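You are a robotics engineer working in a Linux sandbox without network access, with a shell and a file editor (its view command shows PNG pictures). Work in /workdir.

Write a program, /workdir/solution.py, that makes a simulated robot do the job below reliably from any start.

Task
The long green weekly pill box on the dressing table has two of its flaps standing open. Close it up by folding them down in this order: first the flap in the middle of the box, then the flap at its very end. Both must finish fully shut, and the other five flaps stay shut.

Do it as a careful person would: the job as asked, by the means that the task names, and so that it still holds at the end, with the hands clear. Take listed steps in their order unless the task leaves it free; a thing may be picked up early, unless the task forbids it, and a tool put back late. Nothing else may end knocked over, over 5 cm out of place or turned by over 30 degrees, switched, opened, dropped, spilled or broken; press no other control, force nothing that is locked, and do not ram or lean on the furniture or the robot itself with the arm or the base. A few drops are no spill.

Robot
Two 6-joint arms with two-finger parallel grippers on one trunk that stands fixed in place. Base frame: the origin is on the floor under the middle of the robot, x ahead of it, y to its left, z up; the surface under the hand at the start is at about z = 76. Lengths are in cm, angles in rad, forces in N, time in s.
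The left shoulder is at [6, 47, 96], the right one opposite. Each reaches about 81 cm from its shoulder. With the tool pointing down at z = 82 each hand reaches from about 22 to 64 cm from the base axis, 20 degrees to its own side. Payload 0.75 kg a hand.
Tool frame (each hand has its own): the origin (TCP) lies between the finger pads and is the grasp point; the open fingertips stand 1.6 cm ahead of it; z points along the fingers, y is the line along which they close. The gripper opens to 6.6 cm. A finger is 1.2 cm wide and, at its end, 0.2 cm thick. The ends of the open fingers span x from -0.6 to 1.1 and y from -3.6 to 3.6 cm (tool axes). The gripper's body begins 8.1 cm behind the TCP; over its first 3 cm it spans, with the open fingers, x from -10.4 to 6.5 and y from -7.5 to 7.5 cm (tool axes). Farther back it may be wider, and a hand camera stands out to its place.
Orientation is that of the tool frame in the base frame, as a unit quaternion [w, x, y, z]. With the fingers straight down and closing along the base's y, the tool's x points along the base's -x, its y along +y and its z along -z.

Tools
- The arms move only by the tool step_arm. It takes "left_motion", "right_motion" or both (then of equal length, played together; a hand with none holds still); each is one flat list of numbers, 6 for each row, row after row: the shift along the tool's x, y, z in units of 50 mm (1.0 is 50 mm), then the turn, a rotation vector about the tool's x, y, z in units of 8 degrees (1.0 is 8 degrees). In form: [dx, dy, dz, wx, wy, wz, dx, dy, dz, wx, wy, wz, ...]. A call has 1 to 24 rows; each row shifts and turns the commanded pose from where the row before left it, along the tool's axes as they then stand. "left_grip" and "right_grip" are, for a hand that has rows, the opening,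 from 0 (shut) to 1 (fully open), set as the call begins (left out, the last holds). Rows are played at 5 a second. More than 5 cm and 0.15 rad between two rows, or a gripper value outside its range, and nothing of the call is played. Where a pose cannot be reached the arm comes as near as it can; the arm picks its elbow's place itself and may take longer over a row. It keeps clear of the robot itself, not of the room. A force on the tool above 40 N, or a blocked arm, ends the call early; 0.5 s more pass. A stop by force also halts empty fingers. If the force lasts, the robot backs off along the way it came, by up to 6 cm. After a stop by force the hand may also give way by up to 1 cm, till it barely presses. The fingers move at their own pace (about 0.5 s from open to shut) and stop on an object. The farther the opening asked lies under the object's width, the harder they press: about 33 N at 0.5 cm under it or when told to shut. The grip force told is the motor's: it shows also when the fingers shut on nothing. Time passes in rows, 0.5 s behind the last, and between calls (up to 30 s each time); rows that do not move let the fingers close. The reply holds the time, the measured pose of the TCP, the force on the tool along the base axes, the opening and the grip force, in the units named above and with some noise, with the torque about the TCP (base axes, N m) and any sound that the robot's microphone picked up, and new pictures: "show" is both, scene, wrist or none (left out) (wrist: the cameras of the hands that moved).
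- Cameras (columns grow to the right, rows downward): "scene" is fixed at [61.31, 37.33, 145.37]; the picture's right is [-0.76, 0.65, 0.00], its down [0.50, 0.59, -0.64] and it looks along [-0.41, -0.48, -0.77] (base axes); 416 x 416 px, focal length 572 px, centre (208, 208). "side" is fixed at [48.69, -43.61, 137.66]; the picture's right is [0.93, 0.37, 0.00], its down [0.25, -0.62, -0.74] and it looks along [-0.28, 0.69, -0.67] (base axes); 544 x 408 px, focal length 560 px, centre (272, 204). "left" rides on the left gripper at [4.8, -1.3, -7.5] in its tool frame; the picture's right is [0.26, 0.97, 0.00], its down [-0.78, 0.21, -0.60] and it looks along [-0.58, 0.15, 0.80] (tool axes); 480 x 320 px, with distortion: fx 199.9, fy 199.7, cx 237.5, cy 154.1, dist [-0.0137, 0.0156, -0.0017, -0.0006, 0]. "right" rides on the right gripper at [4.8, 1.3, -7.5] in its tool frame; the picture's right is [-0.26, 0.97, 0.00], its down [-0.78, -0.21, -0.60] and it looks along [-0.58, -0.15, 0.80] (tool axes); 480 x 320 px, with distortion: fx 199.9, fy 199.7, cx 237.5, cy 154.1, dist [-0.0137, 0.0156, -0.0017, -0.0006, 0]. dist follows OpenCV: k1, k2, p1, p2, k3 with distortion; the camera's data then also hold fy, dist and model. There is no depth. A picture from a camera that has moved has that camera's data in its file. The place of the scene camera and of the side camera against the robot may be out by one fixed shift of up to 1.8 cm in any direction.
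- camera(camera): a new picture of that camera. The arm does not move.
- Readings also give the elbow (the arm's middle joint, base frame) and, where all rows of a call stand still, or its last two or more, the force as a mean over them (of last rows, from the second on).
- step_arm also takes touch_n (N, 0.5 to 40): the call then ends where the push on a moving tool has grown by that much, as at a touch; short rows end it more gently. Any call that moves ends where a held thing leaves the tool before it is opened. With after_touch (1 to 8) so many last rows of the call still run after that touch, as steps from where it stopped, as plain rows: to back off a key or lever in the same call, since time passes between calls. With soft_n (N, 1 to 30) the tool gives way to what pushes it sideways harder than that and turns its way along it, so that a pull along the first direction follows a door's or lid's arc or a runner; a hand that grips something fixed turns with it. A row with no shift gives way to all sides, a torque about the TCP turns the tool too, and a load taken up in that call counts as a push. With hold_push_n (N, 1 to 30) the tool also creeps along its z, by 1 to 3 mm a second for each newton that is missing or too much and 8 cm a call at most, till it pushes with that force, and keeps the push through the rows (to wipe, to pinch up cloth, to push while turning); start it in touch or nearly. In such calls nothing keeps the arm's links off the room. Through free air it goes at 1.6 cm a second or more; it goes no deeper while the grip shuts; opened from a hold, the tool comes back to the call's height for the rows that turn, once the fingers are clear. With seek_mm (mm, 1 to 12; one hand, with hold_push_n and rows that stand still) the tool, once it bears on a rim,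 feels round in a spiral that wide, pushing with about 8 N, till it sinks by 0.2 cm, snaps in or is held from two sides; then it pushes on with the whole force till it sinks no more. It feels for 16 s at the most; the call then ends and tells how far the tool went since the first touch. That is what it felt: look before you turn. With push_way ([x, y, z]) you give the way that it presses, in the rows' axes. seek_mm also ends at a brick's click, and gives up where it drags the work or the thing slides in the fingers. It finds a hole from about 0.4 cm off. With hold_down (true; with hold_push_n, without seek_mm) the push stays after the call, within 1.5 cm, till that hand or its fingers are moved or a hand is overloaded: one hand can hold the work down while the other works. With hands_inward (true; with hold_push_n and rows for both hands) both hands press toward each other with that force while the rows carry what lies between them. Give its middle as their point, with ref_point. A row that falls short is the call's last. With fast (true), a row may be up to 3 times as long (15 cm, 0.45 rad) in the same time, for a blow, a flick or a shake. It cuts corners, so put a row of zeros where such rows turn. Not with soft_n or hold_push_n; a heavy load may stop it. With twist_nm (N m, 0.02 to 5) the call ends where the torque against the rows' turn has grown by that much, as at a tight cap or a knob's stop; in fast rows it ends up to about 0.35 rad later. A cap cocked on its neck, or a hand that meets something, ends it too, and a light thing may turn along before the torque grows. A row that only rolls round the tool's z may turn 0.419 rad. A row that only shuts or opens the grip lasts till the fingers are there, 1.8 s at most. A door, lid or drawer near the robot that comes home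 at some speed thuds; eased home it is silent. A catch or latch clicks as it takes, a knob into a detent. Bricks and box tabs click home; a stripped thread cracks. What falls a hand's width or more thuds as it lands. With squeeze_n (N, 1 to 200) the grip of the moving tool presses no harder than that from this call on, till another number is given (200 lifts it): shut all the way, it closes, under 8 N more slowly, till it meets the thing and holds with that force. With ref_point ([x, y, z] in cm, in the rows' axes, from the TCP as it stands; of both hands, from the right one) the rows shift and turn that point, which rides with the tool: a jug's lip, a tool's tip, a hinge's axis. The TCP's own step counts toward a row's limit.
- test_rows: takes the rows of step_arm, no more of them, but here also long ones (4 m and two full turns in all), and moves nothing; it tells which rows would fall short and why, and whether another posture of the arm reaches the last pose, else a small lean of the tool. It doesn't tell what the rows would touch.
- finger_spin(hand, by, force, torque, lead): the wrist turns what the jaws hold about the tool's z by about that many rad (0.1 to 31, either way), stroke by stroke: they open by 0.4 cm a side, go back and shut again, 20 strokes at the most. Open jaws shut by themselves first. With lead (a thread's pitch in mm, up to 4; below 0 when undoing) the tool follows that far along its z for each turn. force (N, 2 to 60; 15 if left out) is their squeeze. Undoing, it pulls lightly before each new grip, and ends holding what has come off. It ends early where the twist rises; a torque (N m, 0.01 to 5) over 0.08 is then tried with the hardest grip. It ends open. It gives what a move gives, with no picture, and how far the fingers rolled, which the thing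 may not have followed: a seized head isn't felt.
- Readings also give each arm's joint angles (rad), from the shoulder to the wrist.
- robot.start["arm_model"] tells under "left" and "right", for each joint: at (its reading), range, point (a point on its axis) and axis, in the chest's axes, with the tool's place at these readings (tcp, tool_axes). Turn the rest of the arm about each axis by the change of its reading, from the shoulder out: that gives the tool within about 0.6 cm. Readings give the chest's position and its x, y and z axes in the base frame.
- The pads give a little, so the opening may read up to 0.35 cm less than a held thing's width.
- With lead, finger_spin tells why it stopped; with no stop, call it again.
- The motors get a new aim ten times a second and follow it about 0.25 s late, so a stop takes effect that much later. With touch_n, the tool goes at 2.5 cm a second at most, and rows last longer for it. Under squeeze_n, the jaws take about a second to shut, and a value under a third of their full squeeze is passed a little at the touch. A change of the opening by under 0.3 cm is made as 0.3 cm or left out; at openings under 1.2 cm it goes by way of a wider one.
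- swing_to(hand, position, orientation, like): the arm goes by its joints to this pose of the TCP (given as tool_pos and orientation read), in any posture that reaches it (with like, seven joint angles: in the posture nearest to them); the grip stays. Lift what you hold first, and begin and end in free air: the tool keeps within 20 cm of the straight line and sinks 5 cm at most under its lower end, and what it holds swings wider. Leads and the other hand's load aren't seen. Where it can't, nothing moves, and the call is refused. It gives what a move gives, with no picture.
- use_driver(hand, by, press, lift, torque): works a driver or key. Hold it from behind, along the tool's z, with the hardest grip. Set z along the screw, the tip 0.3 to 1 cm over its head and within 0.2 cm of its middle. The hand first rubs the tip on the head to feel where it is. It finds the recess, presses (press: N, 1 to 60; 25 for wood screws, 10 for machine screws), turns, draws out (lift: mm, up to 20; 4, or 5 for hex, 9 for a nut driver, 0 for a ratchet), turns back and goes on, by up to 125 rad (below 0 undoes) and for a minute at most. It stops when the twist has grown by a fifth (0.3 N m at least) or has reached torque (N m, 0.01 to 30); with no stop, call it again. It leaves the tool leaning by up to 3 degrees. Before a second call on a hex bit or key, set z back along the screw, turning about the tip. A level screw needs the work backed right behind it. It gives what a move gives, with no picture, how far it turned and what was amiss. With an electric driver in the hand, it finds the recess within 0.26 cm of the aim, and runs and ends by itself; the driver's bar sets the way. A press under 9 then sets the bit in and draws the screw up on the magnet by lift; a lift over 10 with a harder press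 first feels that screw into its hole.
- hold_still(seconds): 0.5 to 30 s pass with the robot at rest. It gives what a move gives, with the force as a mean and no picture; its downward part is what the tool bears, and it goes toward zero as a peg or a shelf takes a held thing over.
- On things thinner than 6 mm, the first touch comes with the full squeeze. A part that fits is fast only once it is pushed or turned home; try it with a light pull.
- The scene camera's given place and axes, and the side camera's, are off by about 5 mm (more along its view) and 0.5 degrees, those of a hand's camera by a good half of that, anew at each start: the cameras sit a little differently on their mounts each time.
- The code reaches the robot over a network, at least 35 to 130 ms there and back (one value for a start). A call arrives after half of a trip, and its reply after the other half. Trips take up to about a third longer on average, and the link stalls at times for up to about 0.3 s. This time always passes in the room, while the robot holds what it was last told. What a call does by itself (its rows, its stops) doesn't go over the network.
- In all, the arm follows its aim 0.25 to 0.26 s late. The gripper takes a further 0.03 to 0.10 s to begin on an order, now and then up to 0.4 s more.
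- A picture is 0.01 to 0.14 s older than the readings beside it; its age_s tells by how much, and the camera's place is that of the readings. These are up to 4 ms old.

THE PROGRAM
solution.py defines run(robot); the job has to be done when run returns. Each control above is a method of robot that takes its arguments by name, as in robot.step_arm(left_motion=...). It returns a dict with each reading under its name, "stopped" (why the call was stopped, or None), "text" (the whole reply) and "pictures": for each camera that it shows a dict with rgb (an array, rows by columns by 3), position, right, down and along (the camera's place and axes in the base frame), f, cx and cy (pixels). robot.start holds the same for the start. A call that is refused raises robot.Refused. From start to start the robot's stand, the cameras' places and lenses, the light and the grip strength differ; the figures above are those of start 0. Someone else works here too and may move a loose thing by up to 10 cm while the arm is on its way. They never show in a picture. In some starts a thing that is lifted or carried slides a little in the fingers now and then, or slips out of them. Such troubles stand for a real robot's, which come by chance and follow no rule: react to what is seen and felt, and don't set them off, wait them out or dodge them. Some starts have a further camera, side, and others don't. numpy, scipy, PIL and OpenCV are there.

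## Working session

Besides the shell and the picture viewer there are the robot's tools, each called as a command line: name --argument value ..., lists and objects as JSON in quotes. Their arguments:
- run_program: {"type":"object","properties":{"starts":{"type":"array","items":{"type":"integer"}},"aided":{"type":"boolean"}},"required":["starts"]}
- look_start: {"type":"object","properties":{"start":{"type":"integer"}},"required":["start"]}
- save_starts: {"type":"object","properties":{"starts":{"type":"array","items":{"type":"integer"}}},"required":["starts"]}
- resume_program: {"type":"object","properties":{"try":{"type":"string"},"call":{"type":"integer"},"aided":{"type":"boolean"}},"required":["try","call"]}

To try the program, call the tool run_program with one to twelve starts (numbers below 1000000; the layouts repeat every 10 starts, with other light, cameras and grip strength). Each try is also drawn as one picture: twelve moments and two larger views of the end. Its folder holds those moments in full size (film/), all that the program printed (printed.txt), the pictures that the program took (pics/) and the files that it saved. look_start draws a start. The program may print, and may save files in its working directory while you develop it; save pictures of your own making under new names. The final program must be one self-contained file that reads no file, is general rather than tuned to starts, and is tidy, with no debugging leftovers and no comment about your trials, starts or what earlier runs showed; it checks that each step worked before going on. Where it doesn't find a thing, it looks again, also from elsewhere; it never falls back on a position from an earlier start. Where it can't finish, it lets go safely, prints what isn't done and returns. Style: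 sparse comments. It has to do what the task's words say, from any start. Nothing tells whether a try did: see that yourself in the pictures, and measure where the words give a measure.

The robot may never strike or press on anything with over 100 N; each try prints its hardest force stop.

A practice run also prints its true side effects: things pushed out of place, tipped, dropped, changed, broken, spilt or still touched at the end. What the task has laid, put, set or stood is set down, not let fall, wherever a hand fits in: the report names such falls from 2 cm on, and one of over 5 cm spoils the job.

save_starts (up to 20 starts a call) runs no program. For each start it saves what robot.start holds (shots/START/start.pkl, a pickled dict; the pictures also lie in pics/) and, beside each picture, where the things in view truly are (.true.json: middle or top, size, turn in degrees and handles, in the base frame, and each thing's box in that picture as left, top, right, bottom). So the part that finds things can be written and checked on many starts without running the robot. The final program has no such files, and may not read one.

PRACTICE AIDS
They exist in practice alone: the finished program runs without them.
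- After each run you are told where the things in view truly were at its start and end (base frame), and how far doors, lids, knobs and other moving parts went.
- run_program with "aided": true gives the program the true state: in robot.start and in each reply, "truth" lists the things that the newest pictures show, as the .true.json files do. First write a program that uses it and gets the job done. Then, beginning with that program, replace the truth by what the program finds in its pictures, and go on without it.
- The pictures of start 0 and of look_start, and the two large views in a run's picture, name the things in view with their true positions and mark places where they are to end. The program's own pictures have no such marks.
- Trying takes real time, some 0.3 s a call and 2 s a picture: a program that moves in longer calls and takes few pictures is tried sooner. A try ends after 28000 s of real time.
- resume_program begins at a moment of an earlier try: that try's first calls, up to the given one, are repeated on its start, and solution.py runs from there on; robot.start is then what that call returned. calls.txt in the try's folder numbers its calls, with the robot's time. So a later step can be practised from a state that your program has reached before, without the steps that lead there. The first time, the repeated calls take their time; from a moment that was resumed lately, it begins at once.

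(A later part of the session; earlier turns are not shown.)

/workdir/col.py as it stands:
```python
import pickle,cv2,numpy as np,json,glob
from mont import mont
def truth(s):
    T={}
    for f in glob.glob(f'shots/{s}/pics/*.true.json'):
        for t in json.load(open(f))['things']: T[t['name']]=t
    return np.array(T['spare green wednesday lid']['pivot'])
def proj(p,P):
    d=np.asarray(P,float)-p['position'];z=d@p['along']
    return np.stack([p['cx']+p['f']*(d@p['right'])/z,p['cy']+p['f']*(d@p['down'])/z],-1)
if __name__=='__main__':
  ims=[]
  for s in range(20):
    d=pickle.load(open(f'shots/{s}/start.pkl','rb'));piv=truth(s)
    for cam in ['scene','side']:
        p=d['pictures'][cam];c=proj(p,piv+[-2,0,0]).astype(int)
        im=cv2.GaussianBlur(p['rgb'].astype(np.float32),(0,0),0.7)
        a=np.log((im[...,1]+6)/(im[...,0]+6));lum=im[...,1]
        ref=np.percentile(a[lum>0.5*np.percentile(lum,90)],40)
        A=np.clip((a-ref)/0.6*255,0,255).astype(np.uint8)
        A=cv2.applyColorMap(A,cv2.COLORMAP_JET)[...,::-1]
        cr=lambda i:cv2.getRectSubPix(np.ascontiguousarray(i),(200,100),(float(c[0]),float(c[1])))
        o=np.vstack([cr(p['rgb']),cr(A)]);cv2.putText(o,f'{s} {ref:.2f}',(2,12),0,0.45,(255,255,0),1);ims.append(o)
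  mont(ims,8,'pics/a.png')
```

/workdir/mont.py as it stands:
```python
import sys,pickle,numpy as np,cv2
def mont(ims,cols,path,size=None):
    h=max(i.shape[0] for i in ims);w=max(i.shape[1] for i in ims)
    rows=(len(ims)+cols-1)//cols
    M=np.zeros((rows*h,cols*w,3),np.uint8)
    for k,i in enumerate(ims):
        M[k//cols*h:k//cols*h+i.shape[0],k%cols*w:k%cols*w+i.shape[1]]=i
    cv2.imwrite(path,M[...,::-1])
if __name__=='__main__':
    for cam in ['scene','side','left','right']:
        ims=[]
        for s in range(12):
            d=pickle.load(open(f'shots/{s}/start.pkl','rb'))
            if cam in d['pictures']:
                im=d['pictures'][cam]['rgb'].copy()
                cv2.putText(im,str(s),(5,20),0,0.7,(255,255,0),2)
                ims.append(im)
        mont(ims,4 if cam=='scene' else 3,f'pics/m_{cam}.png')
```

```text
r sweep t 44.7 tip [36.56 -3.71 81.49] err [-0.02 -0.35 -1.67] F [15.3, 19.6, -4.8]   
r sweep t 45.9 tip [35.81 -3.63 81.19] err [-0.01 -0.38 -1.68] F [14.4, 19.0, -3.3]   [('wed', -0.0, [37.4, -12.5]), ('sun', 54.4, [37.3, -3.6])]
r sweep t 46.8 tip [34.99 -3.56 80.91] err [-0.02 -0.33 -1.57] F [13.5, 18.2, -5.0]   
r sweep t 47.8 tip [34.41 -3.68 80.28] err [-0.   -0.41 -1.58] F [13.7, 18.7, -4.4]   
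r sweep t 48.8 tip [34.05 -3.53 80.07] err [ 0.04 -0.35 -1.31] F [11.5, 16.8, -3.3]   [('wed', -0.0, [37.4, -12.5]), ('sun', 25.0, [37.3, -3.6])]
r press t 50.0 tip [34.   -3.56 79.86] err [ 0.05 -0.3  -1.12] F [11.22, 15.06, -2.72]   
r press t 51.1 tip [34.08 -3.43 79.86] err [ 0.13 -0.14 -0.72] F [9.02, 12.84, -0.87]   
r press t 52.3 tip [33.94 -3.62 79.52] err [ 0.07 -0.15 -0.66] F [8.76, 12.75, -1.24]   
r press t 53.5 tip [34.03 -3.53 79.52] err [ 0.1  -0.08 -0.26] F [6.13, 9.01, 0.92]   
r press t 54.7 tip [34.08 -3.43 79.48] err [0.18 0.09 0.09] F [5.82, 7.85, 2.85]   
r press t 55.9 tip [34.01 -3.53 79.22] err [0.19 0.16 0.24] F [4.92, 7.41, 3.52]   
r press t 57.1 tip [34.01 -3.57 79.03] err [0.2  0.2  0.44] F [3.0, 5.31, 4.45]   
r press t 58.2 tip [34.03 -3.52 78.8 ] err [0.24 0.27 0.61] F [2.2, 3.93, 5.69]   
r press t 59.4 tip [34.08 -3.48 78.57] err [0.32 0.39 0.78] F [2.39, 4.09, 7.83]   
r press t 60.6 tip [34.09 -3.41 78.49] err [0.41 0.59 1.11] F [3.96, 6.88, 12.02]   
r press t 61.8 tip [34.05 -3.38 78.29] err [0.45 0.81 1.31] F [6.46, 10.38, 12.06]  click 
r held t 62.6 tip [34.05 -3.38 78.28] err [0.45 0.81 1.3 ] F [6.57, 9.55, 12.05]   [('wed', -0.0, [37.5, -12.4]), ('sun', 0.5, [37.4, -3.5])]
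r release t 64.3 tip [33.76 -3.81 80.83] err [-0.24 -0.62 -2.05] F [-1.3, -3.3, -9.0]   
r check t 65.3 tip [35.41 -3.9  82.48] err [-0.49 -0.4  -1.92] F [-2.8, -3.4, -8.7]   [('wed', -0.0, [37.1, -13.1]), ('sun', -0.0, [36.9, -4.2])]
r check2 t 66.5 tip [35.99 -4.55 86.31] err [-0.41 -0.35 -2.09] F [-2.1, -0.9, -9.7]   [('wed', -0.0, [37.1, -13.1]), ('sun', -0.0, [36.9, -4.2])]

start 10: the program ran to its end; ended at 68 s after 56 calls; force stops 0; side effects: none; picture: runs/003_start10/film.png
truly, at the start (base frame, cm): spare green wednesday lid middle [43.5, -2.0, 80.7], turned to 100.0 degrees (shut 0.0, open 115.0); spare green sunday lid middle [43.5, 6.9, 80.7], turned to 100.0 degrees (shut 0.0, open 115.0); spare green saturday lid middle [40.7, -10.9, 78.6], turned to -0.0 degrees (shut 0.0, open 115.0); spare green friday lid middle [40.7, -7.9, 78.6], turned to -0.0 degrees (shut 0.0, open 115.0); hair roller middle [49.0, -13.0, 79.1], turned -180.0 degrees; spare green thursday lid middle [40.7, -5.0, 78.6], turned to -0.0 degrees (shut 0.0, open 115.0); pill organizer middle [41.0, -2.0, 77.2], turned -90.0 degrees; spare green tuesday lid middle [40.7, 1.0, 78.6], turned to -0.0 degrees (shut 0.0, open 115.0); spare green monday lid middle [40.7, 3.9, 78.6], turned to -0.0 degrees (shut 0.0, open 115.0); remover pot lid middle [58.0, -21.9, 79.4], turned to -0.0 degrees (shut 0.0, open 150.0); remover pad pot middle [58.0, -22.0, 77.5], turned -180.0 degrees; roller case button middle [65.0, -12.0, 80.3], slid to -0.0 (shut 0.0, open 0.3); eye shadow lid middle [48.9, 10.0, 77.5], turned to -0.0 degrees (shut 0.0, open 115.0); wax pot middle [50.0, -39.0, 79.5], turned -180.0 degrees; eye shadow middle [49.0, 10.0, 76.5], turned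 -90.0 degrees; makeup sponge middle [49.0, 24.0, 77.4]
truly, at the end (base frame, cm): spare green wednesday lid middle [39.9, -2.3, 78.6], turned to -0.0 degrees (shut 0.0, open 115.0); spare green sunday lid middle [39.7, 6.6, 78.6], turned to -0.0 degrees (shut 0.0, open 115.0); spare green monday lid middle [39.8, 3.6, 78.6], turned to -0.0 degrees (shut 0.0, open 115.0); spare green tuesday lid middle [39.8, 0.6, 78.6], turned to -0.0 degrees (shut 0.0, open 115.0); eye shadow lid middle [48.9, 10.0, 77.5], turned to -0.0 degrees (shut 0.0, open 115.0); eye shadow middle [49.0, 10.0, 76.5], turned -90.0 degrees; pill organizer middle [40.2, -2.3, 77.2], turned -89.0 degrees; spare green thursday lid middle [39.9, -5.3, 78.6], turned to -0.0 degrees (shut 0.0, open 115.0); spare green friday lid middle [39.9, -8.3, 78.6], turned to -0.0 degrees (shut 0.0, open 115.0); spare green saturday lid middle [40.0, -11.2, 78.6], turned to -0.0 degrees (shut 0.0, open 115.0); makeup sponge middle [49.0, 24.0, 77.4]; hair roller middle [49.0, -13.0, 79.1], turned -180.0 degrees; hair roller middle [70.8, 3.0, 81.1], turned -180.0 degrees; wax pot middle [50.0, -39.0, 79.5], turned -180.0 degrees; roller case button middle [65.0, -12.0, 80.3], slid to -0.0 (shut 0.0, open 0.3); hot roller case middle [71.1, -5.0, 80.5], turned -90.0 degrees
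truly, parts that move: spare green wednesday lid turns from 0 (shut) to 115 (open) degrees: 100 at the start, 0 to 100 on the way, -0 at the end; spare green sunday lid turns from 0 (shut) to 115 (open) degrees: 100 at the start, -0 to 100.2 on the way, -0 at the end; spare green saturday lid turns from 0 (shut) to 115 (open) degrees: -0 at the start, -0 to -0 on the way, -0 at the end; spare green friday lid turns from 0 (shut) to 115 (open) degrees: -0 at the start, -0 to -0 on the way, -0 at the end; spare green thursday lid turns from 0 (shut) to 115 (open) degrees: -0 at the start, -0 to -0 on the way, -0 at the end; spare green tuesday lid turns from 0 (shut) to 115 (open) degrees: -0 at the start, -0 to -0 on the way, -0 at the end; spare green monday lid turns from 0 (shut) to 115 (open) degrees: -0 at the start, -0 to -0 on the way, -0 at the end; remover pot lid turns from 0 (shut) to 150 (open) degrees: -0 at the start, -0 to -0 on the way, -0 at the end
2 tip [45.5   5.95 83.61] err [ 0.05 -0.41  0.79] F [3.0, -5.1, 6.3]   
l behind t 43.6 tip [45.27  6.36 81.88] err [ 0.12 -0.35  0.87] F [3.3, -4.6, 5.8]   [('wed', -0.0, [42.4, -2.7]), ('sun', 100.2, [42.4, 6.3])]
l s t 44.5 tip [44.39  6.72 80.88] err [ 0.11  0.07 -0.55] F [12.8, -11.2, -0.4]   
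l sweep t 45.5 tip [43.41  6.41 80.48] err [-0.08  0.18 -1.67] F [18.4, -16.9, -7.5]   
l sweep t 46.6 tip [42.73  6.42 81.6 ] err [-0.05  0.3  -1.68] F [15.4, -16.7, -6.2]   [('wed', -0.0, [42.4, -2.7]), ('sun', 84.3, [42.4, 6.3])]
l sweep t 47.6 tip [41.72  6.24 81.58] err [-0.14  0.23 -1.6 ] F [17.2, -17.8, -4.5]   
l sweep t 48.7 tip [40.86  6.24 81.33] err [-0.18  0.17 -1.48] F [16.8, -17.7, -4.5]   [('wed', -0.0, [42.4, -2.7]), ('sun', 55.1, [42.4, 6.3])]
l sweep t 49.7 tip [40.18  6.43 80.82] err [-0.1   0.3  -1.46] F [16.3, -17.5, -4.9]   
l sweep t 50.6 tip [39.47  6.32 80.25] err [-0.13  0.32 -1.51] F [16.6, -17.4, -5.6]   
l sweep t 51.6 tip [39.1   6.26 79.92] err [-0.12  0.28 -1.38] F [14.7, -17.0, -6.5]   [('wed', -0.0, [42.4, -2.7]), ('sun', 19.9, [42.4, 6.3])]
l press t 52.7 tip [39.18  6.19 79.92] err [-0.04  0.17 -0.98] F [13.06, -14.43, -3.64]   
l press t 53.9 tip [39.07  6.28 79.59] err [-0.07  0.15 -0.91] F [12.47, -13.49, -3.1]   
l press t 55.0 tip [39.13  6.21 79.55] err [-0.04  0.06 -0.55] F [10.74, -11.95, -1.44]   
l press t 56.1 tip [39.12  6.25 79.41] err [-0.01  0.01 -0.29] F [9.17, -10.79, -0.48]   
l press t 57.3 tip [39.17  6.21 79.34] err [ 0.06 -0.08  0.03] F [6.89, -7.66, 1.6]   
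l press t 58.5 tip [39.23  6.1  79.25] err [ 0.19 -0.28  0.34] F [6.18, -6.16, 3.0]   
l press t 59.6 tip [39.12  6.24 78.88] err [ 0.22 -0.33  0.37] F [6.86, -7.41, 4.01]   
l press t 60.8 tip [39.08  6.25 78.73] err [ 0.19 -0.38  0.62] F [7.8, -9.29, 5.67]   
l press t 61.9 tip [39.14  6.19 78.73] err [ 0.24 -0.49  1.02] F [2.84, -3.3, 7.44]   
l press t 63.0 tip [39.16  6.16 78.59] err [ 0.3  -0.63  1.28] F [3.09, -4.76, 10.04]  click 
l held t 63.8 tip [39.17  6.16 78.58] err [ 0.31 -0.63  1.27] F [2.87, -3.96, 11.35]   [('wed', -0.0, [42.5, -2.7]), ('sun', -0.0, [42.4, 6.2])]
l release t 65.5 tip [38.82  6.51 80.81] err [-0.41  0.53 -2.  ] F [-0.8, 2.5, -9.8]   
l check t 66.5 tip [40.44  6.52 82.67] err [-0.46  0.32 -1.73] F [-4.9, 4.4, -7.7]   [('wed', -0.0, [42.2, -2.3]), ('sun', -0.0, [42.0, 6.6])]
l check2 t 67.6 tip [41.16  7.08 86.14] err [-0.34  0.48 -2.26] F [-2.4, -0.8, -9.8]   [('wed', -0.0, [42.2, -2.3]), ('sun', -0.0, [42.0, 6.6])]

start 16: the program ran to its end; ended at 73 s after 59 calls; force stops 0; side effects: none; picture: runs/003_start16/film.png
truly, at the start (base frame, cm): spare green wednesday lid middle [43.5, -2.0, 80.7], turned to 100.0 degrees (shut 0.0, open 115.0); spare green sunday lid middle [43.5, 6.9, 80.7], turned to 100.0 degrees (shut 0.0, open 115.0); spare green saturday lid middle [40.7, -10.9, 78.6], turned to -0.0 degrees (shut 0.0, open 115.0); spare green friday lid middle [40.7, -8.0, 78.6], turned to -0.0 degrees (shut 0.0, open 115.0); spare green thursday lid middle [40.7, -5.0, 78.6], turned to -0.0 degrees (shut 0.0, open 115.0); spare green tuesday lid middle [40.7, 1.0, 78.6], turned to -0.0 degrees (shut 0.0, open 115.0); pill organizer middle [41.0, -2.0, 77.2], turned -90.0 degrees; hair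 roller middle [49.0, -13.0, 79.1], turned 180.0 degrees; spare green monday lid middle [40.7, 3.9, 78.6], turned to -0.0 degrees (shut 0.0, open 115.0); makeup sponge middle [49.0, 24.0, 77.4]; eye shadow lid middle [48.9, 10.0, 77.5], turned to -0.0 degrees (shut 0.0, open 115.0); hair brush middle [44.0, 45.0, 77.0], turned -100.0 degrees; eye shadow middle [49.0, 10.0, 76.5], turned -90.0 degrees; remover pot lid middle [58.0, -21.9, 79.4], turned to -0.0 degrees (shut 0.0, open 150.0); flat iron jaw middle [65.9, 24.7, 81.6], turned to 12.0 degrees (shut 12.0, open 0.0); remover pad pot middle [58.0, -22.0, 77.5], turned 180.0 degrees
truly, at the end (base frame, cm): spare green wednesday lid middle [39.8, -1.8, 78.6], turned to -0.0 degrees (shut 0.0, open 115.0); spare green sunday lid middle [39.7, 7.1, 78.6], turned to -0.0 degrees (shut 0.0, open 115.0); spare green monday lid middle [39.8, 4.2, 78.6], turned to -0.0 degrees (shut 0.0, open 115.0); spare green tuesday lid middle [39.8, 1.2, 78.6], turned to -0.0 degrees (shut 0.0, open 115.0); eye shadow lid middle [48.9, 10.0, 77.5], turned to -0.0 degrees (shut 0.0, open 115.0); eye shadow middle [49.0, 10.0, 76.5], turned -90.0 degrees; pill organizer middle [40.1, -1.8, 77.2], turned -89.0 degrees; spare green thursday lid middle [39.8, -4.7, 78.6], turned to -0.0 degrees (shut 0.0, open 115.0); spare green friday lid middle [39.9, -7.7, 78.6], turned to -0.0 degrees (shut 0.0, open 115.0); makeup sponge middle [49.0, 24.0, 77.4]; spare green saturday lid middle [39.9, -10.7, 78.6], turned to -0.0 degrees (shut 0.0, open 115.0); hair roller middle [49.0, -13.0, 79.1], turned 180.0 degrees; hair roller middle [70.8, 3.0, 81.1], turned 180.0 degrees; wax pot middle [50.0, -39.0, 79.5], turned 180.0 degrees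; hair roller middle [70.8, -1.0, 81.1], turned 180.0 degrees; roller case button middle [65.0, -12.0, 80.3], slid to -0.0 (shut 0.0, open 0.3)
truly, parts that move: spare green wednesday lid turns from 0 (shut) to 115 (open) degrees: 100 at the start, -0 to 100 on the way, -0 at the end; spare green sunday lid turns from 0 (shut) to 115 (open) degrees: 100 at the start, -0 to 100.1 on the way, -0 at the end; spare green saturday lid turns from 0 (shut) to 115 (open) degrees: -0 at the start, -0 to -0 on the way, -0 at the end; spare green friday lid turns from 0 (shut) to 115 (open) degrees: -0 at the start, -0 to -0 on the way, -0 at the end; spare green thursday lid turns from 0 (shut) to 115 (open) degrees: -0 at the start, -0 to -0 on the way, -0 at the end; spare green tuesday lid turns from 0 (shut) to 115 (open) degrees: -0 at the start, -0 to -0 on the way, -0 at the end; spare green monday lid turns from 0 (shut) to 115 (open) degrees: -0 at the start, -0 to -0 on the way, -0 at the end; eye shadow lid turns from 0 (shut) to 115 (open) degrees: -0 at the start, -0 to -0 on the way, -0 at the end
42.6, -2.5]), ('sun', 100.1, [42.6, 6.5])]
l s t 46.8 tip [44.51  6.8  80.83] err [ 0.01  0.26 -0.73] F [12.3, -11.2, -1.1]   
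l sweep t 47.8 tip [43.87  6.44 80.85] err [ 0.08  0.2  -1.48] F [15.3, -15.0, -6.4]   
l sweep t 49.0 tip [42.77  6.76 81.65] err [-0.05  0.46 -1.42] F [16.7, -15.4, -4.5]   [('wed', -0.0, [42.6, -2.5]), ('sun', 82.8, [42.6, 6.5])]
l sweep t 50.0 tip [42.04  6.45 81.46] err [-0.    0.41 -1.46] F [16.0, -15.0, -3.6]   
l sweep t 51.1 tip [41.11  6.46 81.16] err [ 0.01  0.37 -1.49] F [15.1, -15.9, -4.0]   [('wed', -0.0, [42.6, -2.5]), ('sun', 54.7, [42.6, 6.5])]
l sweep t 52.1 tip [40.29  6.55 80.83] err [-0.    0.42 -1.46] F [14.4, -14.7, -4.4]   
l sweep t 52.9 tip [39.74  6.56 80.26] err [ 0.04  0.48 -1.5 ] F [14.2, -14.9, -4.6]   
l sweep t 53.9 tip [39.29  6.45 79.86] err [ 0.03  0.42 -1.43] F [13.9, -14.4, -4.7]   [('wed', -0.0, [42.6, -2.5]), ('sun', 20.8, [42.6, 6.5])]
l press t 55.1 tip [39.28  6.43 79.77] err [ 0.01  0.35 -1.12] F [11.97, -12.44, -3.01]   
l press t 56.3 tip [39.36  6.36 79.73] err [ 0.06  0.21 -0.76] F [10.03, -9.98, -1.09]   
l press t 57.5 tip [39.28  6.45 79.44] err [ 0.05  0.16 -0.65] F [7.85, -8.86, -0.53]   
l press t 58.6 tip [39.3   6.43 79.34] err [ 0.04  0.09 -0.35] F [7.41, -8.66, 0.49]   
l press t 59.8 tip [39.33  6.44 79.18] err [ 0.08  0.02 -0.12] F [5.98, -7.18, 1.5]   
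l press t 61.0 tip [39.31  6.47 79.01] err [ 0.08 -0.01  0.11] F [4.12, -5.88, 3.02]   
l press t 62.2 tip [39.33  6.45 78.96] err [ 0.12 -0.06  0.46] F [2.11, -3.2, 4.3]   
l press t 63.4 tip [39.35  6.41 78.81] err [ 0.17 -0.15  0.71] F [0.88, -2.12, 6.0]   
l press t 64.6 tip [39.45  6.35 78.7 ] err [ 0.32 -0.3   1.  ] F [3.22, -3.97, 10.0]   
l press t 65.8 tip [39.47  6.27 78.65] err [ 0.48 -0.52  1.35] F [4.67, -5.84, 13.78]   
l press t 66.9 tip [39.47  6.25 78.63] err [ 0.66 -0.77  1.73] F [6.4, -8.71, 15.34]   
l press t 68.3 tip [39.46  6.26 78.46] err [ 0.82 -1.01  1.96] F [7.54, -10.95, 14.8]  click 
l held t 69.1 tip [39.46  6.27 78.45] err [ 0.82 -1.    1.95] F [6.98, -10.09, 14.65]   [('wed', -0.0, [42.7, -2.6]), ('sun', 0.2, [42.7, 6.3])]
l release t 71.1 tip [38.98  6.71 80.94] err [-0.28  0.69 -1.85] F [-0.5, 1.5, -9.4]   
l check t 72.1 tip [40.92  6.49 83.37] err [-0.28  0.19 -1.03] F [-6.8, 5.5, -5.0]   [('wed', -0.0, [42.1, -1.7]), ('sun', -0.0, [42.0, 7.2])]
l check2 t 73.3 tip [41.25  7.4  86.54] err [-0.25  0.2  -1.86] F [-1.5, -0.2, -8.3]   [('wed', -0.0, [42.1, -1.7]), ('sun', -0.0, [42.0, 7.2])]
```

```bash
cd /workdir; cp solution.py aided_v1.py; cat > vis.py <<'E'
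import cv2
import numpy as np
from scipy.spatial.transform import Rotation

TABLE_Z = 76.0
BOX_LENGTH, BOX_WIDTH, BOX_HEIGHT = 21.0, 4.0, 2.4
PITCH, FLAP_LENGTH, FLAP_WIDTH, FLAP_THICKNESS = 2.97, 4.6, 2.8, 0.3

def ramp(v, low, high):
    return np.clip((v - low) / (high - low), 0, 1)

def classes(rgb, gripper):
    im = cv2.GaussianBlur(rgb.astype(np.float32), (0, 0), 0.6) + 6
    r, g, b = im[..., 0], im[..., 1], im[..., 2]
    lit = g > 0.5 * np.percentile(g, 90)
    green, blue = np.log(g / r), np.log(b / g)
    green -= np.percentile(green[lit], 35)
    blue -= np.median(blue[lit])
    level = g / np.median(g[lit])
    return green, blue, level
E
python3 - <<'E'
import pickle,cv2,numpy as np,glob
from mont import mont
from vis import *
ims=[]
for s,tags in [(0,'behind'),(7,'view'),(9,'sweep'),(16,'above'),(5,'check')]:
    L=pickle.load(open(f'runs/003_start{s}/log.pkl','rb'))
    tag,side,p,R,r=[l for l in L if l[0]==tags and l[4].get('pictures')][-1 if s in(0,16,9) else 0]
    rgb=r['pictures'][side]['rgb']
    gr,bl,lv=classes(rgb,1)
    J=lambda v:cv2.applyColorMap(np.clip(v*255,0,255).astype(np.uint8),cv2.COLORMAP_JET)[...,::-1]
    ims+=[i[:200] for i in [rgb,J(gr/0.8),J(lv/1.2)]]
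mont(ims,3,'pics/a.png')
E
```

```text
(no output)
```

View /workdir/pics/a.png

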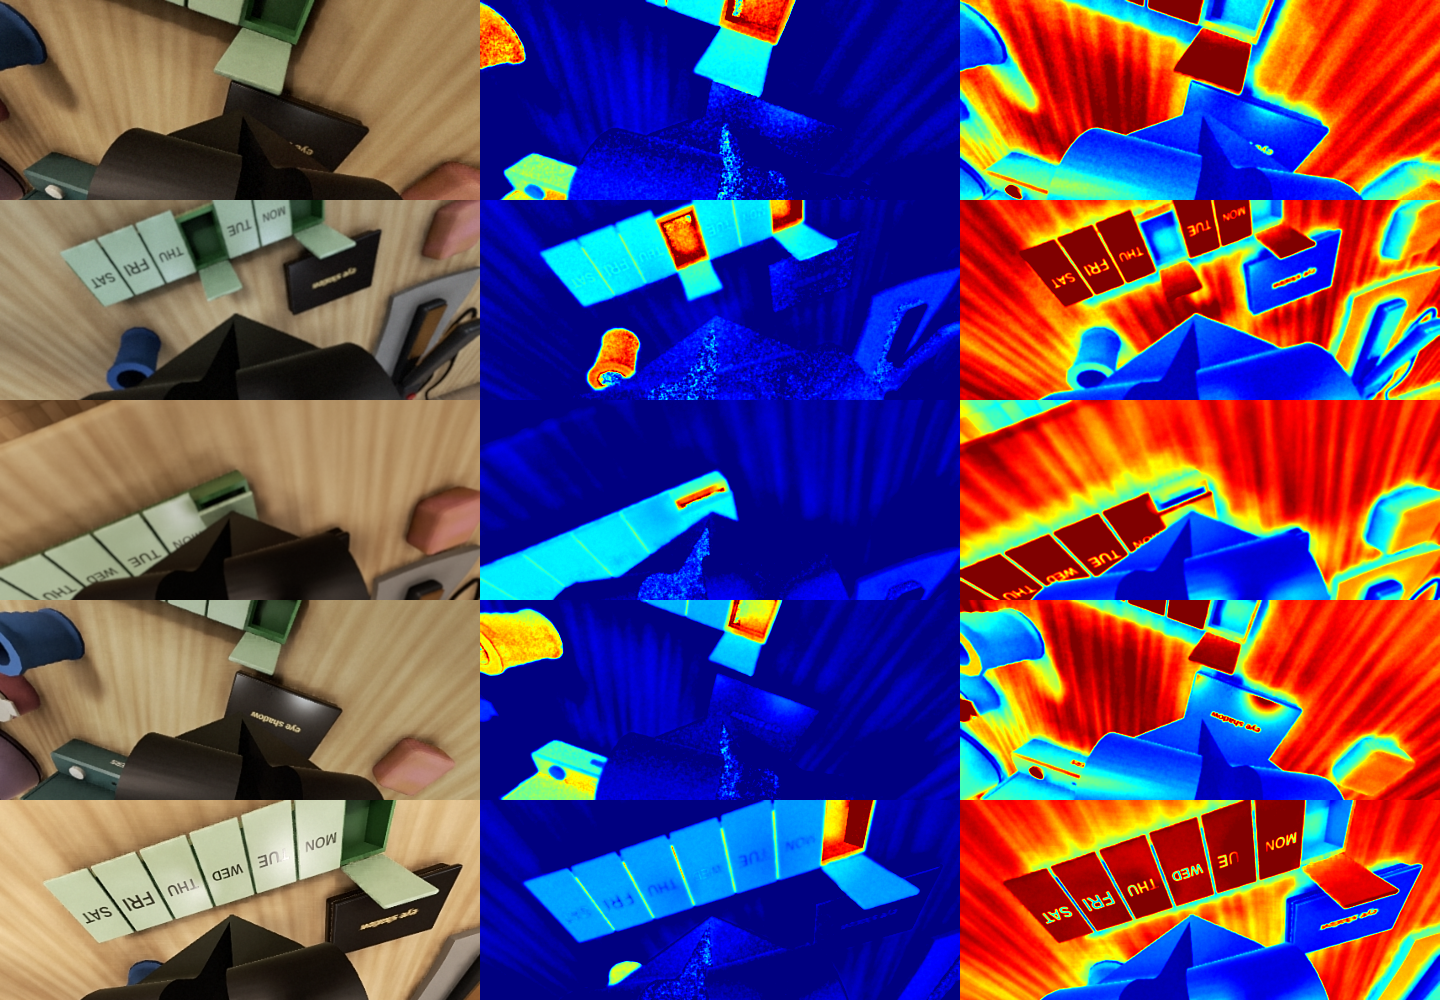

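```bash
cd /workdir; cat > vis.py <<'E'
import itertools

import cv2
import numpy as np
from scipy.spatial.transform import Rotation

TABLE_Z = 76.0
BOX_LENGTH, BOX_WIDTH, BOX_HEIGHT = 21.0, 4.0, 2.4
PITCH, FLAP_LENGTH, FLAP_WIDTH, FLAP_THICKNESS = 2.97, 4.6, 2.8, 0.3
MIDDLE, ENDS = 3, (0, 6)
OPEN_ANGLE = 100.0
TIP = np.array([0.7, 0.0, 1.6])


def turn(axes, degrees):
    return Rotation.from_euler(axes, degrees, degrees=True).as_matrix()


def ramp(value, low, high):
    return np.clip((value - low) / (high - low), 0, 1)


def cuboid(xs, ys, zs):
    return np.array(list(itertools.product(xs, ys, zs)), float)


BODY = cuboid((-BOX_WIDTH, 0), (-BOX_LENGTH / 2, BOX_LENGTH / 2), (-BOX_HEIGHT, 0))
FLAP = cuboid((-FLAP_LENGTH, 0), (-FLAP_WIDTH / 2, FLAP_WIDTH / 2), (0, FLAP_THICKNESS))


class Box:
    """Origin on the middle hinge; x points behind the hinges, y along them, z up.

    The state is x, y, z, yaw, the camera's two tilt errors and the seven flap angles.
    """

    def __init__(self, state):
        self.state = np.array(state, float)
        self.origin, self.yaw, self.flaps = self.state[:3], self.state[3], self.state[6:]
        self.axes = turn("z", self.yaw)

    def point(self, flap, x, z):
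        return self.origin + self.axes @ [x, (flap - MIDDLE) * PITCH, z]

    def local(self, flap, point):
        return self.axes.T @ (point - self.point(flap, 0, 0))

    def solids(self):
        cos, sin = np.cos(np.radians(self.flaps))[:, None], np.sin(np.radians(self.flaps))[:, None]
        x, y, z = FLAP.T
        along = (np.arange(7) - MIDDLE)[:, None] * PITCH
        flaps = np.stack([cos * x + sin * z, y + along, cos * z - sin * x], -1)
        return np.concatenate([BODY[None], flaps]) @ self.axes.T + self.origin


class View:
    """One picture, reduced to how green and how pale green each pixel is."""

    def __init__(self, picture, tip=None):
        self.position = np.array(picture["position"], float)
        self.axes = np.array([picture[k] for k in ("right", "down", "along")], float)
        self.focal = np.array([picture["f"], picture.get("fy", picture["f"])])
        self.centre = np.array([picture["cx"], picture["cy"]])
        self.on_hand = tip is not None
        self.anchor = tip if self.on_hand else self.position
        rgb = np.ascontiguousarray(picture["rgb"])
        if "dist" in picture:
            matrix = np.eye(3)
            matrix[[0, 1], [0, 1]], matrix[:2, 2] = self.focal, self.centre
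            rgb = cv2.undistort(rgb, matrix, np.array(picture["dist"], float))
        self.rgb = rgb
        red, green, blue = cv2.split(cv2.GaussianBlur(rgb.astype(np.float32), (0, 0), 0.6) + 6)
        lit = green > 0.5 * np.percentile(green, 90)
        hue, blueness = np.log(green / red), np.log(blue / green)
        hue -= np.percentile(hue[lit], 35)
        blueness -= np.median(blueness[lit])
        level = green / np.median(green[lit])
        greenish = ramp(hue, 0.06, 0.15) * ramp(blueness, 0.45, 0.33)
        pale = greenish * ramp(level - 1.2 * np.maximum(hue - 0.25, 0), 0.45, 0.75)
        dark = (level < 0.45) & (hue < 0.25) | (level < 0.12)
        dark = cv2.morphologyEx(dark.astype(np.uint8), cv2.MORPH_OPEN, np.ones((3, 3)))
        self.weight = 1 - cv2.dilate(dark, np.ones((3, 3))).astype(np.float32)
        self.seen = np.dstack([greenish, pale]).astype(np.float32)

    def project(self, points, tilt=(0, 0)):
        points = (points - self.anchor) @ turn("xy", tilt) + self.anchor
        local = (points - self.position) @ self.axes.T
        return local[..., :2] / np.maximum(local[..., 2:], 1.0) * self.focal + self.centre

    def pixels_per_cm(self, point):
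        return self.focal[0] / np.linalg.norm(point - self.position)


class Patch:
    """The part of a view round the box, at about one pixel for each cell of the given size."""

    def __init__(self, view, box, cell):
        self.view = view
        density = view.pixels_per_cm(box.origin)
        pixels = view.project(box.solids().reshape(-1, 3), box.state[4:6])
        margin = density * (1.0 + 4 * cell)
        limit = view.weight.shape[::-1]
        self.corner = np.clip(pixels.min(0) - margin, 0, limit).astype(int)
        far = np.clip(pixels.max(0) + margin, 0, limit).astype(int)
        extent = far - self.corner
        self.empty = extent.min() < 8
        if self.empty:
            return
        self.size = np.maximum(np.round(extent / max(1.0, cell * density)), 2).astype(int)
        self.scale = self.size / extent
        self.cell_area = 1 / (density ** 2 * self.scale.prod())
        window = np.s_[self.corner[1]:far[1], self.corner[0]:far[0]]
        self.weight = self.shrink(view.weight[window])[..., None]
        self.seen = self.shrink(view.seen[window] * view.weight[window][..., None])

    def shrink(self, image):
        return cv2.resize(image, tuple(map(int, self.size)), interpolation=cv2.INTER_AREA)

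    def draw(self, state, fine=3):
        pixels = self.view.project(Box(state).solids(), state[4:6])
        pixels = (pixels - self.corner + 0.5) * self.scale * fine - 0.5
        canvas = np.zeros((self.size[1] * fine, self.size[0] * fine, 2), np.uint8)
        for index, corners in enumerate(np.round(pixels * 16).astype(np.int32)):
            cv2.fillConvexPoly(canvas, cv2.convexHull(corners), (255, 255 if index else 0), shift=4)
        return self.shrink(canvas).astype(np.float32) / 255

    def residual(self, state):
        return cv2.GaussianBlur(self.weight * self.draw(state) - self.seen, (0, 0), 1.0).ravel()

    def cost(self, state):
        return float(np.square(self.residual(state)).sum())

    def rate(self, state):
        """Overlap of the model with what is seen near it, and the overlap's area in cm2."""
        drawn = self.draw(state)
        reach = 2 * int(np.ceil(1.0 / np.sqrt(self.cell_area))) + 1
        near = cv2.dilate(drawn[..., 0], np.ones((reach, reach)))[..., None]
        drawn, seen = drawn * self.weight, self.seen * near
        common = np.minimum(drawn, seen).sum()
        return common / (np.maximum(drawn, seen).sum() + 1e-6), common * self.cell_area / 2


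def scan_flap(patch, state, flap, angles):
    trials = np.tile(state, (len(angles), 1))
    trials[:, 6 + flap] = angles
    return min(trials, key=patch.cost)


def fit(view, box, flaps, cells=(0.8, 0.4, 0.2, 0.1), spread=3.0):
    """Refine the box's pose and the given flaps' angles until its drawing matches the view."""
    free = list(range(6)) + [6 + flap for flap in flaps]
    loose = [1.0, 5.0, 3.0, 3.0] if view.on_hand else [0.1, 10.0, 0.1, 0.1]
    sigma = np.array([spread, spread] + loose + [25.0] * len(flaps))
    unit = np.array([0.7, 0.7, 0.7, 5, 5, 5] + [15] * len(flaps))
    prior, state = box.state[free], box.state.copy()
    for cell in cells:
        patch = Patch(view, Box(state), cell)
        if patch.empty:
            return box, 0.0, 0.0
        nudges = np.eye(len(state))[free] * (cell * unit)[:, None]
        residual = patch.residual(state)
        for _ in range(4):
            slopes = np.array([patch.residual(state + n) - patch.residual(state - n) for n in nudges]) / 2
            pull = cell * unit / sigma
            error = (state[free] - prior) / sigma
            step = -np.linalg.solve(slopes @ slopes.T + np.diag(pull ** 2 + 0.02), slopes @ residual + pull * error)
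            step /= max(1.0, np.abs(step).max() / 3)
            state = state + step @ nudges
            residual = patch.residual(state)
            if np.abs(step).max() < 0.15:
                break
    return (Box(state), *patch.rate(state))


def bars(view, count=2, cell=0.5):
    """Places and directions on the table where a green bar of the box's size may lie."""
    top = TABLE_Z + BOX_HEIGHT
    xs, ys = np.meshgrid(np.arange(8, 80, cell), np.arange(-60, 60, cell))
    pixels = view.project(np.dstack([xs, ys, np.full_like(xs, top)])).astype(np.float32)
    evidence = view.weight * (0.7 * view.seen[..., 0] + view.seen[..., 1] - 0.6)
    plan = cv2.remap(cv2.blur(evidence, (3, 3)), pixels, None, cv2.INTER_LINEAR)
    u, v = np.meshgrid(*[np.arange(-14, 14.1, cell)] * 2)
    yaws = np.arange(-90, 90, 5)
    scores = []
    for yaw in np.radians(yaws):
        across, along = u * np.cos(yaw) + v * np.sin(yaw), v * np.cos(yaw) - u * np.sin(yaw)
        outside = np.maximum(np.abs(across) - FLAP_LENGTH / 2, np.abs(along) - BOX_LENGTH / 2)
        kernel = (outside < 0) - 0.7 * ((outside > 0.7) & (outside < 2.7))
        scores.append(cv2.filter2D(plan, -1, kernel.astype(np.float32), borderType=cv2.BORDER_CONSTANT))
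    best, best_yaw = np.max(scores, 0), yaws[np.argmax(scores, 0)]
    for _ in range(count):
        peak = np.unravel_index(best.argmax(), best.shape)
        if best[peak] * cell ** 2 < 40:
            return
        yield np.array([xs[peak], ys[peak], top]), best_yaw[peak]
        best[np.hypot(xs - xs[peak], ys - ys[peak]) < 6] = 0


def search(view):
    """The best match of the box anywhere in the view, with its overlap and area."""
    found = [(None, 0.0, 0.0)]
    for centre, direction in bars(view):
        for yaw in (direction, direction - np.copysign(180, direction)):
            state = np.r_[centre + turn("z", yaw)[:, 0] * FLAP_LENGTH / 2, yaw, np.zeros(9)]
            patch = Patch(view, Box(state), 0.8)
            if patch.empty:
                continue
            for cells in ((0.8,), (0.4, 0.2)):
                for flap in (MIDDLE, *ENDS):
                    state = scan_flap(patch, state, flap, (0, OPEN_ANGLE))
                result = fit(view, Box(state), (), cells)
                state = result[0].state
            found.append(result)
    return max(found, key=lambda result: result[1] * min(result[2], 50))
E
cat > dbg.py <<'E'
import cv2,numpy as np
from vis import *
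def overlay(view,box,k=1):
    im=cv2.resize(view.rgb,None,fx=k,fy=k,interpolation=cv2.INTER_CUBIC)
    if box is None:return im
    px=(view.project(box.solids(),box.state[4:6])+0.5)*k-0.5
    for i,c in enumerate(np.round(px*16).astype(np.int32)):
        cv2.polylines(im,[cv2.convexHull(c)],True,(255,0,0) if i else (0,0,255),1,cv2.LINE_AA,4)
    return im
def tipof(r,side):
    q=r[side+'_orientation'];return np.array(r[side+'_tool_pos'])+Rotation.from_quat([*q[1:],q[0]]).apply(TIP)
def mkview(r,cam): return View(r['pictures'][cam],tipof(r,cam) if cam in('left','right') else None)
E
cat > t_search.py <<'E'
import pickle,time,sys
from dbg import *
from col import truth
cv2.setNumThreads(1)
for s in range(int(sys.argv[1]),int(sys.argv[2])):
    d=pickle.load(open(f'shots/{s}/start.pkl','rb'));piv=truth(s);t=time.process_time();o=[]
    for cam in d['pictures']:
        v=mkview(d,cam);b,q,a=search(v)
        o.append(f'{cam[:2]} -' if b is None else f"{cam[:2]} {np.linalg.norm(b.origin-piv):.1f} {b.yaw:.0f} {''.join(str(int(f>50)) for f in b.flaps[::3])} q{q:.2f} a{a:.0f}")
    print(s,f'{time.process_time()-t:.1f}s',' | '.join(o))
E
python3 t_search.py 0 20
```

```text
0 0.8s sc 1.7 -0 011 q0.94 a66 | ri 1.4 0 011 q0.94 a135 | le 28.4 -90 000 q0.83 a59 | si 0.9 -0 011 q0.95 a83
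1 0.8s sc 0.2 0 011 q0.91 a86 | ri 30.5 116 001 q0.61 a80 | le 25.2 -90 000 q0.67 a46 | si 1.1 -0 011 q0.92 a103
2 0.8s sc 1.4 -0 011 q0.91 a93 | ri 0.3 2 011 q0.93 a145 | le 1.2 1 011 q0.93 a204 | si 1.0 -0 011 q0.96 a96
3 0.8s sc 1.3 -0 011 q0.90 a84 | ri 1.4 -1 011 q0.94 a148 | le 31.6 90 000 q0.80 a57 | si 1.4 -0 011 q0.96 a96
4 0.8s sc 2.3 -0 011 q0.94 a87 | ri 4.3 174 110 q0.84 a86 | le 30.7 87 000 q0.75 a56 | si 1.5 0 011 q0.92 a104
5 0.9s sc 1.2 1 011 q0.91 a74 | ri 27.2 96 011 q0.58 a73 | le 0.7 2 011 q0.92 a182 | si 1.2 -0 011 q0.93 a102
6 0.8s sc 1.1 -0 011 q0.90 a87 | ri 1.2 4 011 q0.94 a136 | le 0.9 -0 011 q0.92 a121 | si 0.6 0 011 q0.93 a69
7 0.8s sc 0.7 -0 011 q0.94 a98 | ri 30.3 -83 110 q0.54 a70 | le 24.8 -95 000 q0.79 a53 | si 1.6 -0 011 q0.93 a74
8 0.8s sc 0.6 0 011 q0.93 a91 | ri 0.6 -2 011 q0.96 a153 | le 27.4 -90 000 q0.76 a53 | si 0.7 -0 011 q0.95 a92
9 0.8s sc 1.4 -0 011 q0.93 a107 | ri 2.8 1 011 q0.90 a158 | le 32.1 86 000 q0.73 a51 | si 0.8 0 011 q0.91 a88
10 0.8s sc 0.2 1 011 q0.91 a74 | ri 1.0 0 011 q0.95 a188 | le 0.5 1 011 q0.92 a138 | si 0.3 0 011 q0.93 a80
11 0.8s sc 1.7 1 011 q0.91 a85 | ri 37.4 -74 110 q0.69 a66 | le 25.3 -91 000 q0.79 a53 | si 0.2 0 011 q0.94 a107
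12 0.8s sc 2.8 -1 011 q0.93 a95 | ri 1.7 2 011 q0.93 a150 | le 27.1 -92 000 q0.76 a51 | si 1.3 -0 011 q0.90 a71
13 0.8s sc 0.9 -0 011 q0.94 a79 | ri 1.6 -0 011 q0.93 a133 | le 1.4 2 011 q0.94 a202 | si 0.9 -0 011 q0.93 a73
14 0.8s sc 0.7 0 011 q0.90 a85 | ri 33.0 114 001 q0.64 a81 | le 26.1 -94 000 q0.76 a52 | si 1.0 0 011 q0.94 a109
15 0.8s sc 1.7 0 011 q0.93 a99 | ri 1.0 0 011 q0.94 a168 | le 28.1 -90 000 q0.80 a54 | si 1.2 0 011 q0.94 a79
16 0.8s sc 0.8 -0 011 q0.85 a62 | ri 1.6 4 011 q0.93 a132 | le 1.7 -0 011 q0.93 a195 | si 1.2 -1 011 q0.90 a76
17 0.8s sc 1.4 -0 011 q0.95 a93 | ri 1.3 1 011 q0.92 a133 | le 26.8 -94 000 q0.82 a56 | si 0.8 0 011 q0.91 a83
18 0.8s sc 0.5 -0 011 q0.93 a105 | ri 0.8 -1 011 q0.95 a181 | le 30.5 90 000 q0.72 a52 | si 0.9 -0 011 q0.89 a85
19 0.8s sc 0.5 0 011 q0.93 a104 | ri 2.6 1 011 q0.91 a153 | le 2.3 -4 011 q0.89 a168 | si 1.1 -1 011 q0.95 a90
```

```bash
cd /workdir; cat > t_track.py <<'E'
import pickle,time,sys
from dbg import *
from mont import mont
cv2.setNumThreads(1)
ims=[]
for s in map(int,sys.argv[1:]):
    L=pickle.load(open(f'runs/003_start{s}/log.pkl','rb'))
    flap=0;T={}
    for tag,side,p,R,r in L:
        if not r.get('pictures'):continue
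        tr=r['truth'];T.update({t['name']:t for t in (tr['things'] if isinstance(tr,dict) else tr)})
        v=mkview(r,side);t=time.process_time()
        if tag=='view':
            flap+=3;b,q,a=search(v)
        st=b.state.copy()
        if tag in('sweep','held'):
            st=scan_flap(Patch(v,b,0.3),st,flap,np.arange(0,116,10))
        b,q,a=fit(v,Box(st),[flap]+([6] if flap==3 else []),(0.4,0.2,0.1),1.0)
        tl=T['spare green '+('wednesday' if flap==3 else 'sunday')+' lid']
        loc=b.local(flap,v.anchor)
        print(s,side[0],f'{tag:7s} q{q:.2f} a{a:3.0f} ang {b.flaps[flap]:.1f}/{tl["now"]}','loc',loc.round(2),'-read',(loc-(v.anchor-tl['pivot'])).round(2),'yaw,tilt',b.state[3:6].round(1),f'{time.process_time()-t:.2f}s')
        if tag in('view','behind','held','check'):ims.append(overlay(v,b)[:190])
mont(ims[:16],4,'pics/a.png')
E
python3 t_track.py 0 9
```

```text
0 r view    q0.97 a138 ang 99.2/100.0 loc [-0.36 -0.75 10.12] -read [ 0.3  -0.63 -0.04] yaw,tilt [ 0.3 -1.6  0.4] 0.35s
0 r above   q0.97 a 83 ang 96.4/100.0 loc [ 2.57 -0.58  7.26] -read [-0.09 -0.61  0.14] yaw,tilt [ 0.4 -1.9 -2. ] 0.13s
0 r behind  q0.95 a 69 ang 92.3/100.0 loc [ 2.65 -0.6   3.77] -read [-0.21 -0.58  0.39] yaw,tilt [-0.1 -2.  -5.8] 0.09s
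0 r sweep   q0.96 a126 ang 81.8/83.2 loc [ 0.5  -0.72  3.32] -read [ 0.22 -0.59  0.08] yaw,tilt [ 0.2 -1.8 -0.3] 0.07s
0 r sweep   q0.94 a122 ang 139.9/52.6 loc [-1.23 -0.61  2.92] -read [ 0.23 -0.58  0.08] yaw,tilt [ 0.4 -1.9  0.3] 0.17s
0 r sweep   q0.94 a102 ang 18.3/16.9 loc [-2.96 -0.65  1.74] -read [ 0.3  -0.6   0.09] yaw,tilt [ 0.4 -1.6  1.1] 0.19s
0 r held    q0.93 a 94 ang -0.4/0.1 loc [-3.07 -0.52  0.61] -read [ 0.26 -0.51  0.05] yaw,tilt [ 0.5 -2.2  1. ] 0.20s
0 r check   q0.97 a136 ang -1.1/-0.0 loc [-1.1  -0.31  4.93] -read [ 0.27 -0.57  0.06] yaw,tilt [ 0.7 -2.   0.1] 0.18s
0 r check2  q0.98 a136 ang 0.2/-0.0 loc [-0.4  -0.96  7.79] -read [ 0.53 -0.6  -0.02] yaw,tilt [ 0.7 -1.7  1.8] 0.17s
0 l view    q0.96 a 87 ang 98.3/100.2 loc [-0.52  0.36 10.28] -read [ 0.01  0.   -0.  ] yaw,tilt [0.1 0.1 0.7] 0.40s
0 l above   q0.98 a 27 ang 99.0/100.2 loc [2.65 0.26 7.38] -read [-0.01  0.11  0.1 ] yaw,tilt [ 0.  -0.   0.6] 0.09s
0 l behind  q0.99 a 32 ang 98.7/100.2 loc [2.91 0.11 3.45] -read [0.02 0.11 0.04] yaw,tilt [0.2 0.5 1. ] 0.10s
0 l sweep   q0.96 a 76 ang 81.4/84.2 loc [0.27 0.09 3.45] -read [-0.09  0.17  0.15] yaw,tilt [-0.4  0.4 -0.8] 0.07s
0 l sweep   q0.94 a111 ang 53.0/53.1 loc [-1.59  0.13  3.17] -read [-0.06  0.18  0.35] yaw,tilt [-0.   0.1 -0.2] 0.07s
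0 l sweep   q0.95 a116 ang 23.2/20.8 loc [-3.23  0.21  1.87] -read [0.04 0.22 0.3 ] yaw,tilt [ 0.1 -0.5  1.8] 0.07s
0 l held    q0.96 a109 ang -0.5/-0.0 loc [-3.29  0.12  0.36] -read [0.01 0.24 0.17] yaw,tilt [-0.  -1.2  0.8] 0.11s
0 l check   q0.97 a118 ang -2.1/-0.0 loc [-1.21 -0.1   4.89] -read [-0.07  0.07  0.13] yaw,tilt [-0.1  0.1 -0.4] 0.13s
0 l check2  q0.97 a106 ang 1.2/-0.0 loc [-0.79  0.22  8.31] -read [ 0.   -0.21  0.22] yaw,tilt [-0.2  1.7  0.4] 0.09s
9 r view    q0.97 a139 ang 100.0/100.0 loc [-0.46 -0.05 10.64] -read [0.02 0.28 0.39] yaw,tilt [2.  3.  2.8] 0.34s
9 r above   q0.97 a106 ang 100.3/100.0 loc [2.58 0.12 7.6 ] -read [0.06 0.22 0.38] yaw,tilt [2.2 3.1 3.2] 0.14s
9 r behind  q0.96 a 72 ang 98.2/100.0 loc [2.84 0.24 4.09] -read [-0.12  0.17  0.62] yaw,tilt [2.4 2.9 0.6] 0.12s
9 r sweep   q0.96 a126 ang 83.0/83.9 loc [0.18 0.25 3.8 ] -read [-0.12  0.19  0.59] yaw,tilt [2.6 2.8 1. ] 0.14s
9 r sweep   q0.96 a122 ang 57.1/56.5 loc [-1.53  0.12  3.45] -read [-0.08  0.2   0.62] yaw,tilt [2.8 2.7 1.5] 0.15s
9 r sweep   q0.95 a102 ang 24.9/23.8 loc [-3.36  0.17  2.19] -read [-0.08  0.15  0.6 ] yaw,tilt [2.9 2.6 1.7] 0.19s
9 r held    q0.93 a 92 ang -0.7/-0.0 loc [-3.39  0.15  0.51] -read [0.01 0.11 0.6 ] yaw,tilt [3.2 2.  1.4] 0.19s
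9 r check   q0.98 a135 ang -1.3/-0.0 loc [-1.4   0.57  4.95] -read [-0.12  0.27  0.59] yaw,tilt [3.2 2.6 1.9] 0.19s
9 r check2  q0.98 a138 ang 2.6/-0.0 loc [-1.06  0.    8.83] -read [-0.03  0.29  0.48] yaw,tilt [2.8 2.9 2.8] 0.18s
9 r view    q0.98 a167 ang 99.0/100.1 loc [-0.52  0.14 10.35] -read [-0.04  0.4   0.26] yaw,tilt [2.3 1.9 3.3] 0.44s
9 r above   q0.97 a143 ang 100.8/100.1 loc [2.55 0.03 7.51] -read [0.03 0.21 0.32] yaw,tilt [2.3 2.9 4.3] 0.15s
9 r behind  q0.96 a109 ang 101.3/100.1 loc [2.91 0.39 4.14] -read [-0.06  0.17  0.5 ] yaw,tilt [2.4 3.7 4.3] 0.14s
9 r sweep   q0.96 a138 ang 82.6/84.1 loc [0.18 0.24 3.84] -read [-0.26  0.21  0.55] yaw,tilt [2.6 3.1 1.3] 0.15s
9 r sweep   q0.95 a123 ang 54.2/54.4 loc [-1.74  0.25  3.47] -read [-0.25  0.28  0.68] yaw,tilt [2.7 3.1 1.7] 0.18s
9 r sweep   q0.96 a 94 ang 26.4/25.0 loc [-3.34  0.32  2.12] -read [-0.09  0.25  0.44] yaw,tilt [3.2 1.6 3.1] 0.18s
9 r held    q0.97 a 72 ang 0.7/0.5 loc [-3.44  0.31  0.38] -read [-0.08  0.19  0.5 ] yaw,tilt [3.1 1.8 2.6] 0.18s
9 r check   q0.98 a143 ang 0.8/-0.0 loc [-1.8   0.5   4.58] -read [-0.31  0.2   0.49] yaw,tilt [3.1 2.9 0.8] 0.18s
9 r check2  q0.98 a160 ang 1.8/-0.0 loc [-1.3  -0.07  8.28] -read [-0.39  0.28  0.36] yaw,tilt [2.9 2.4 1.1] 0.18s
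```

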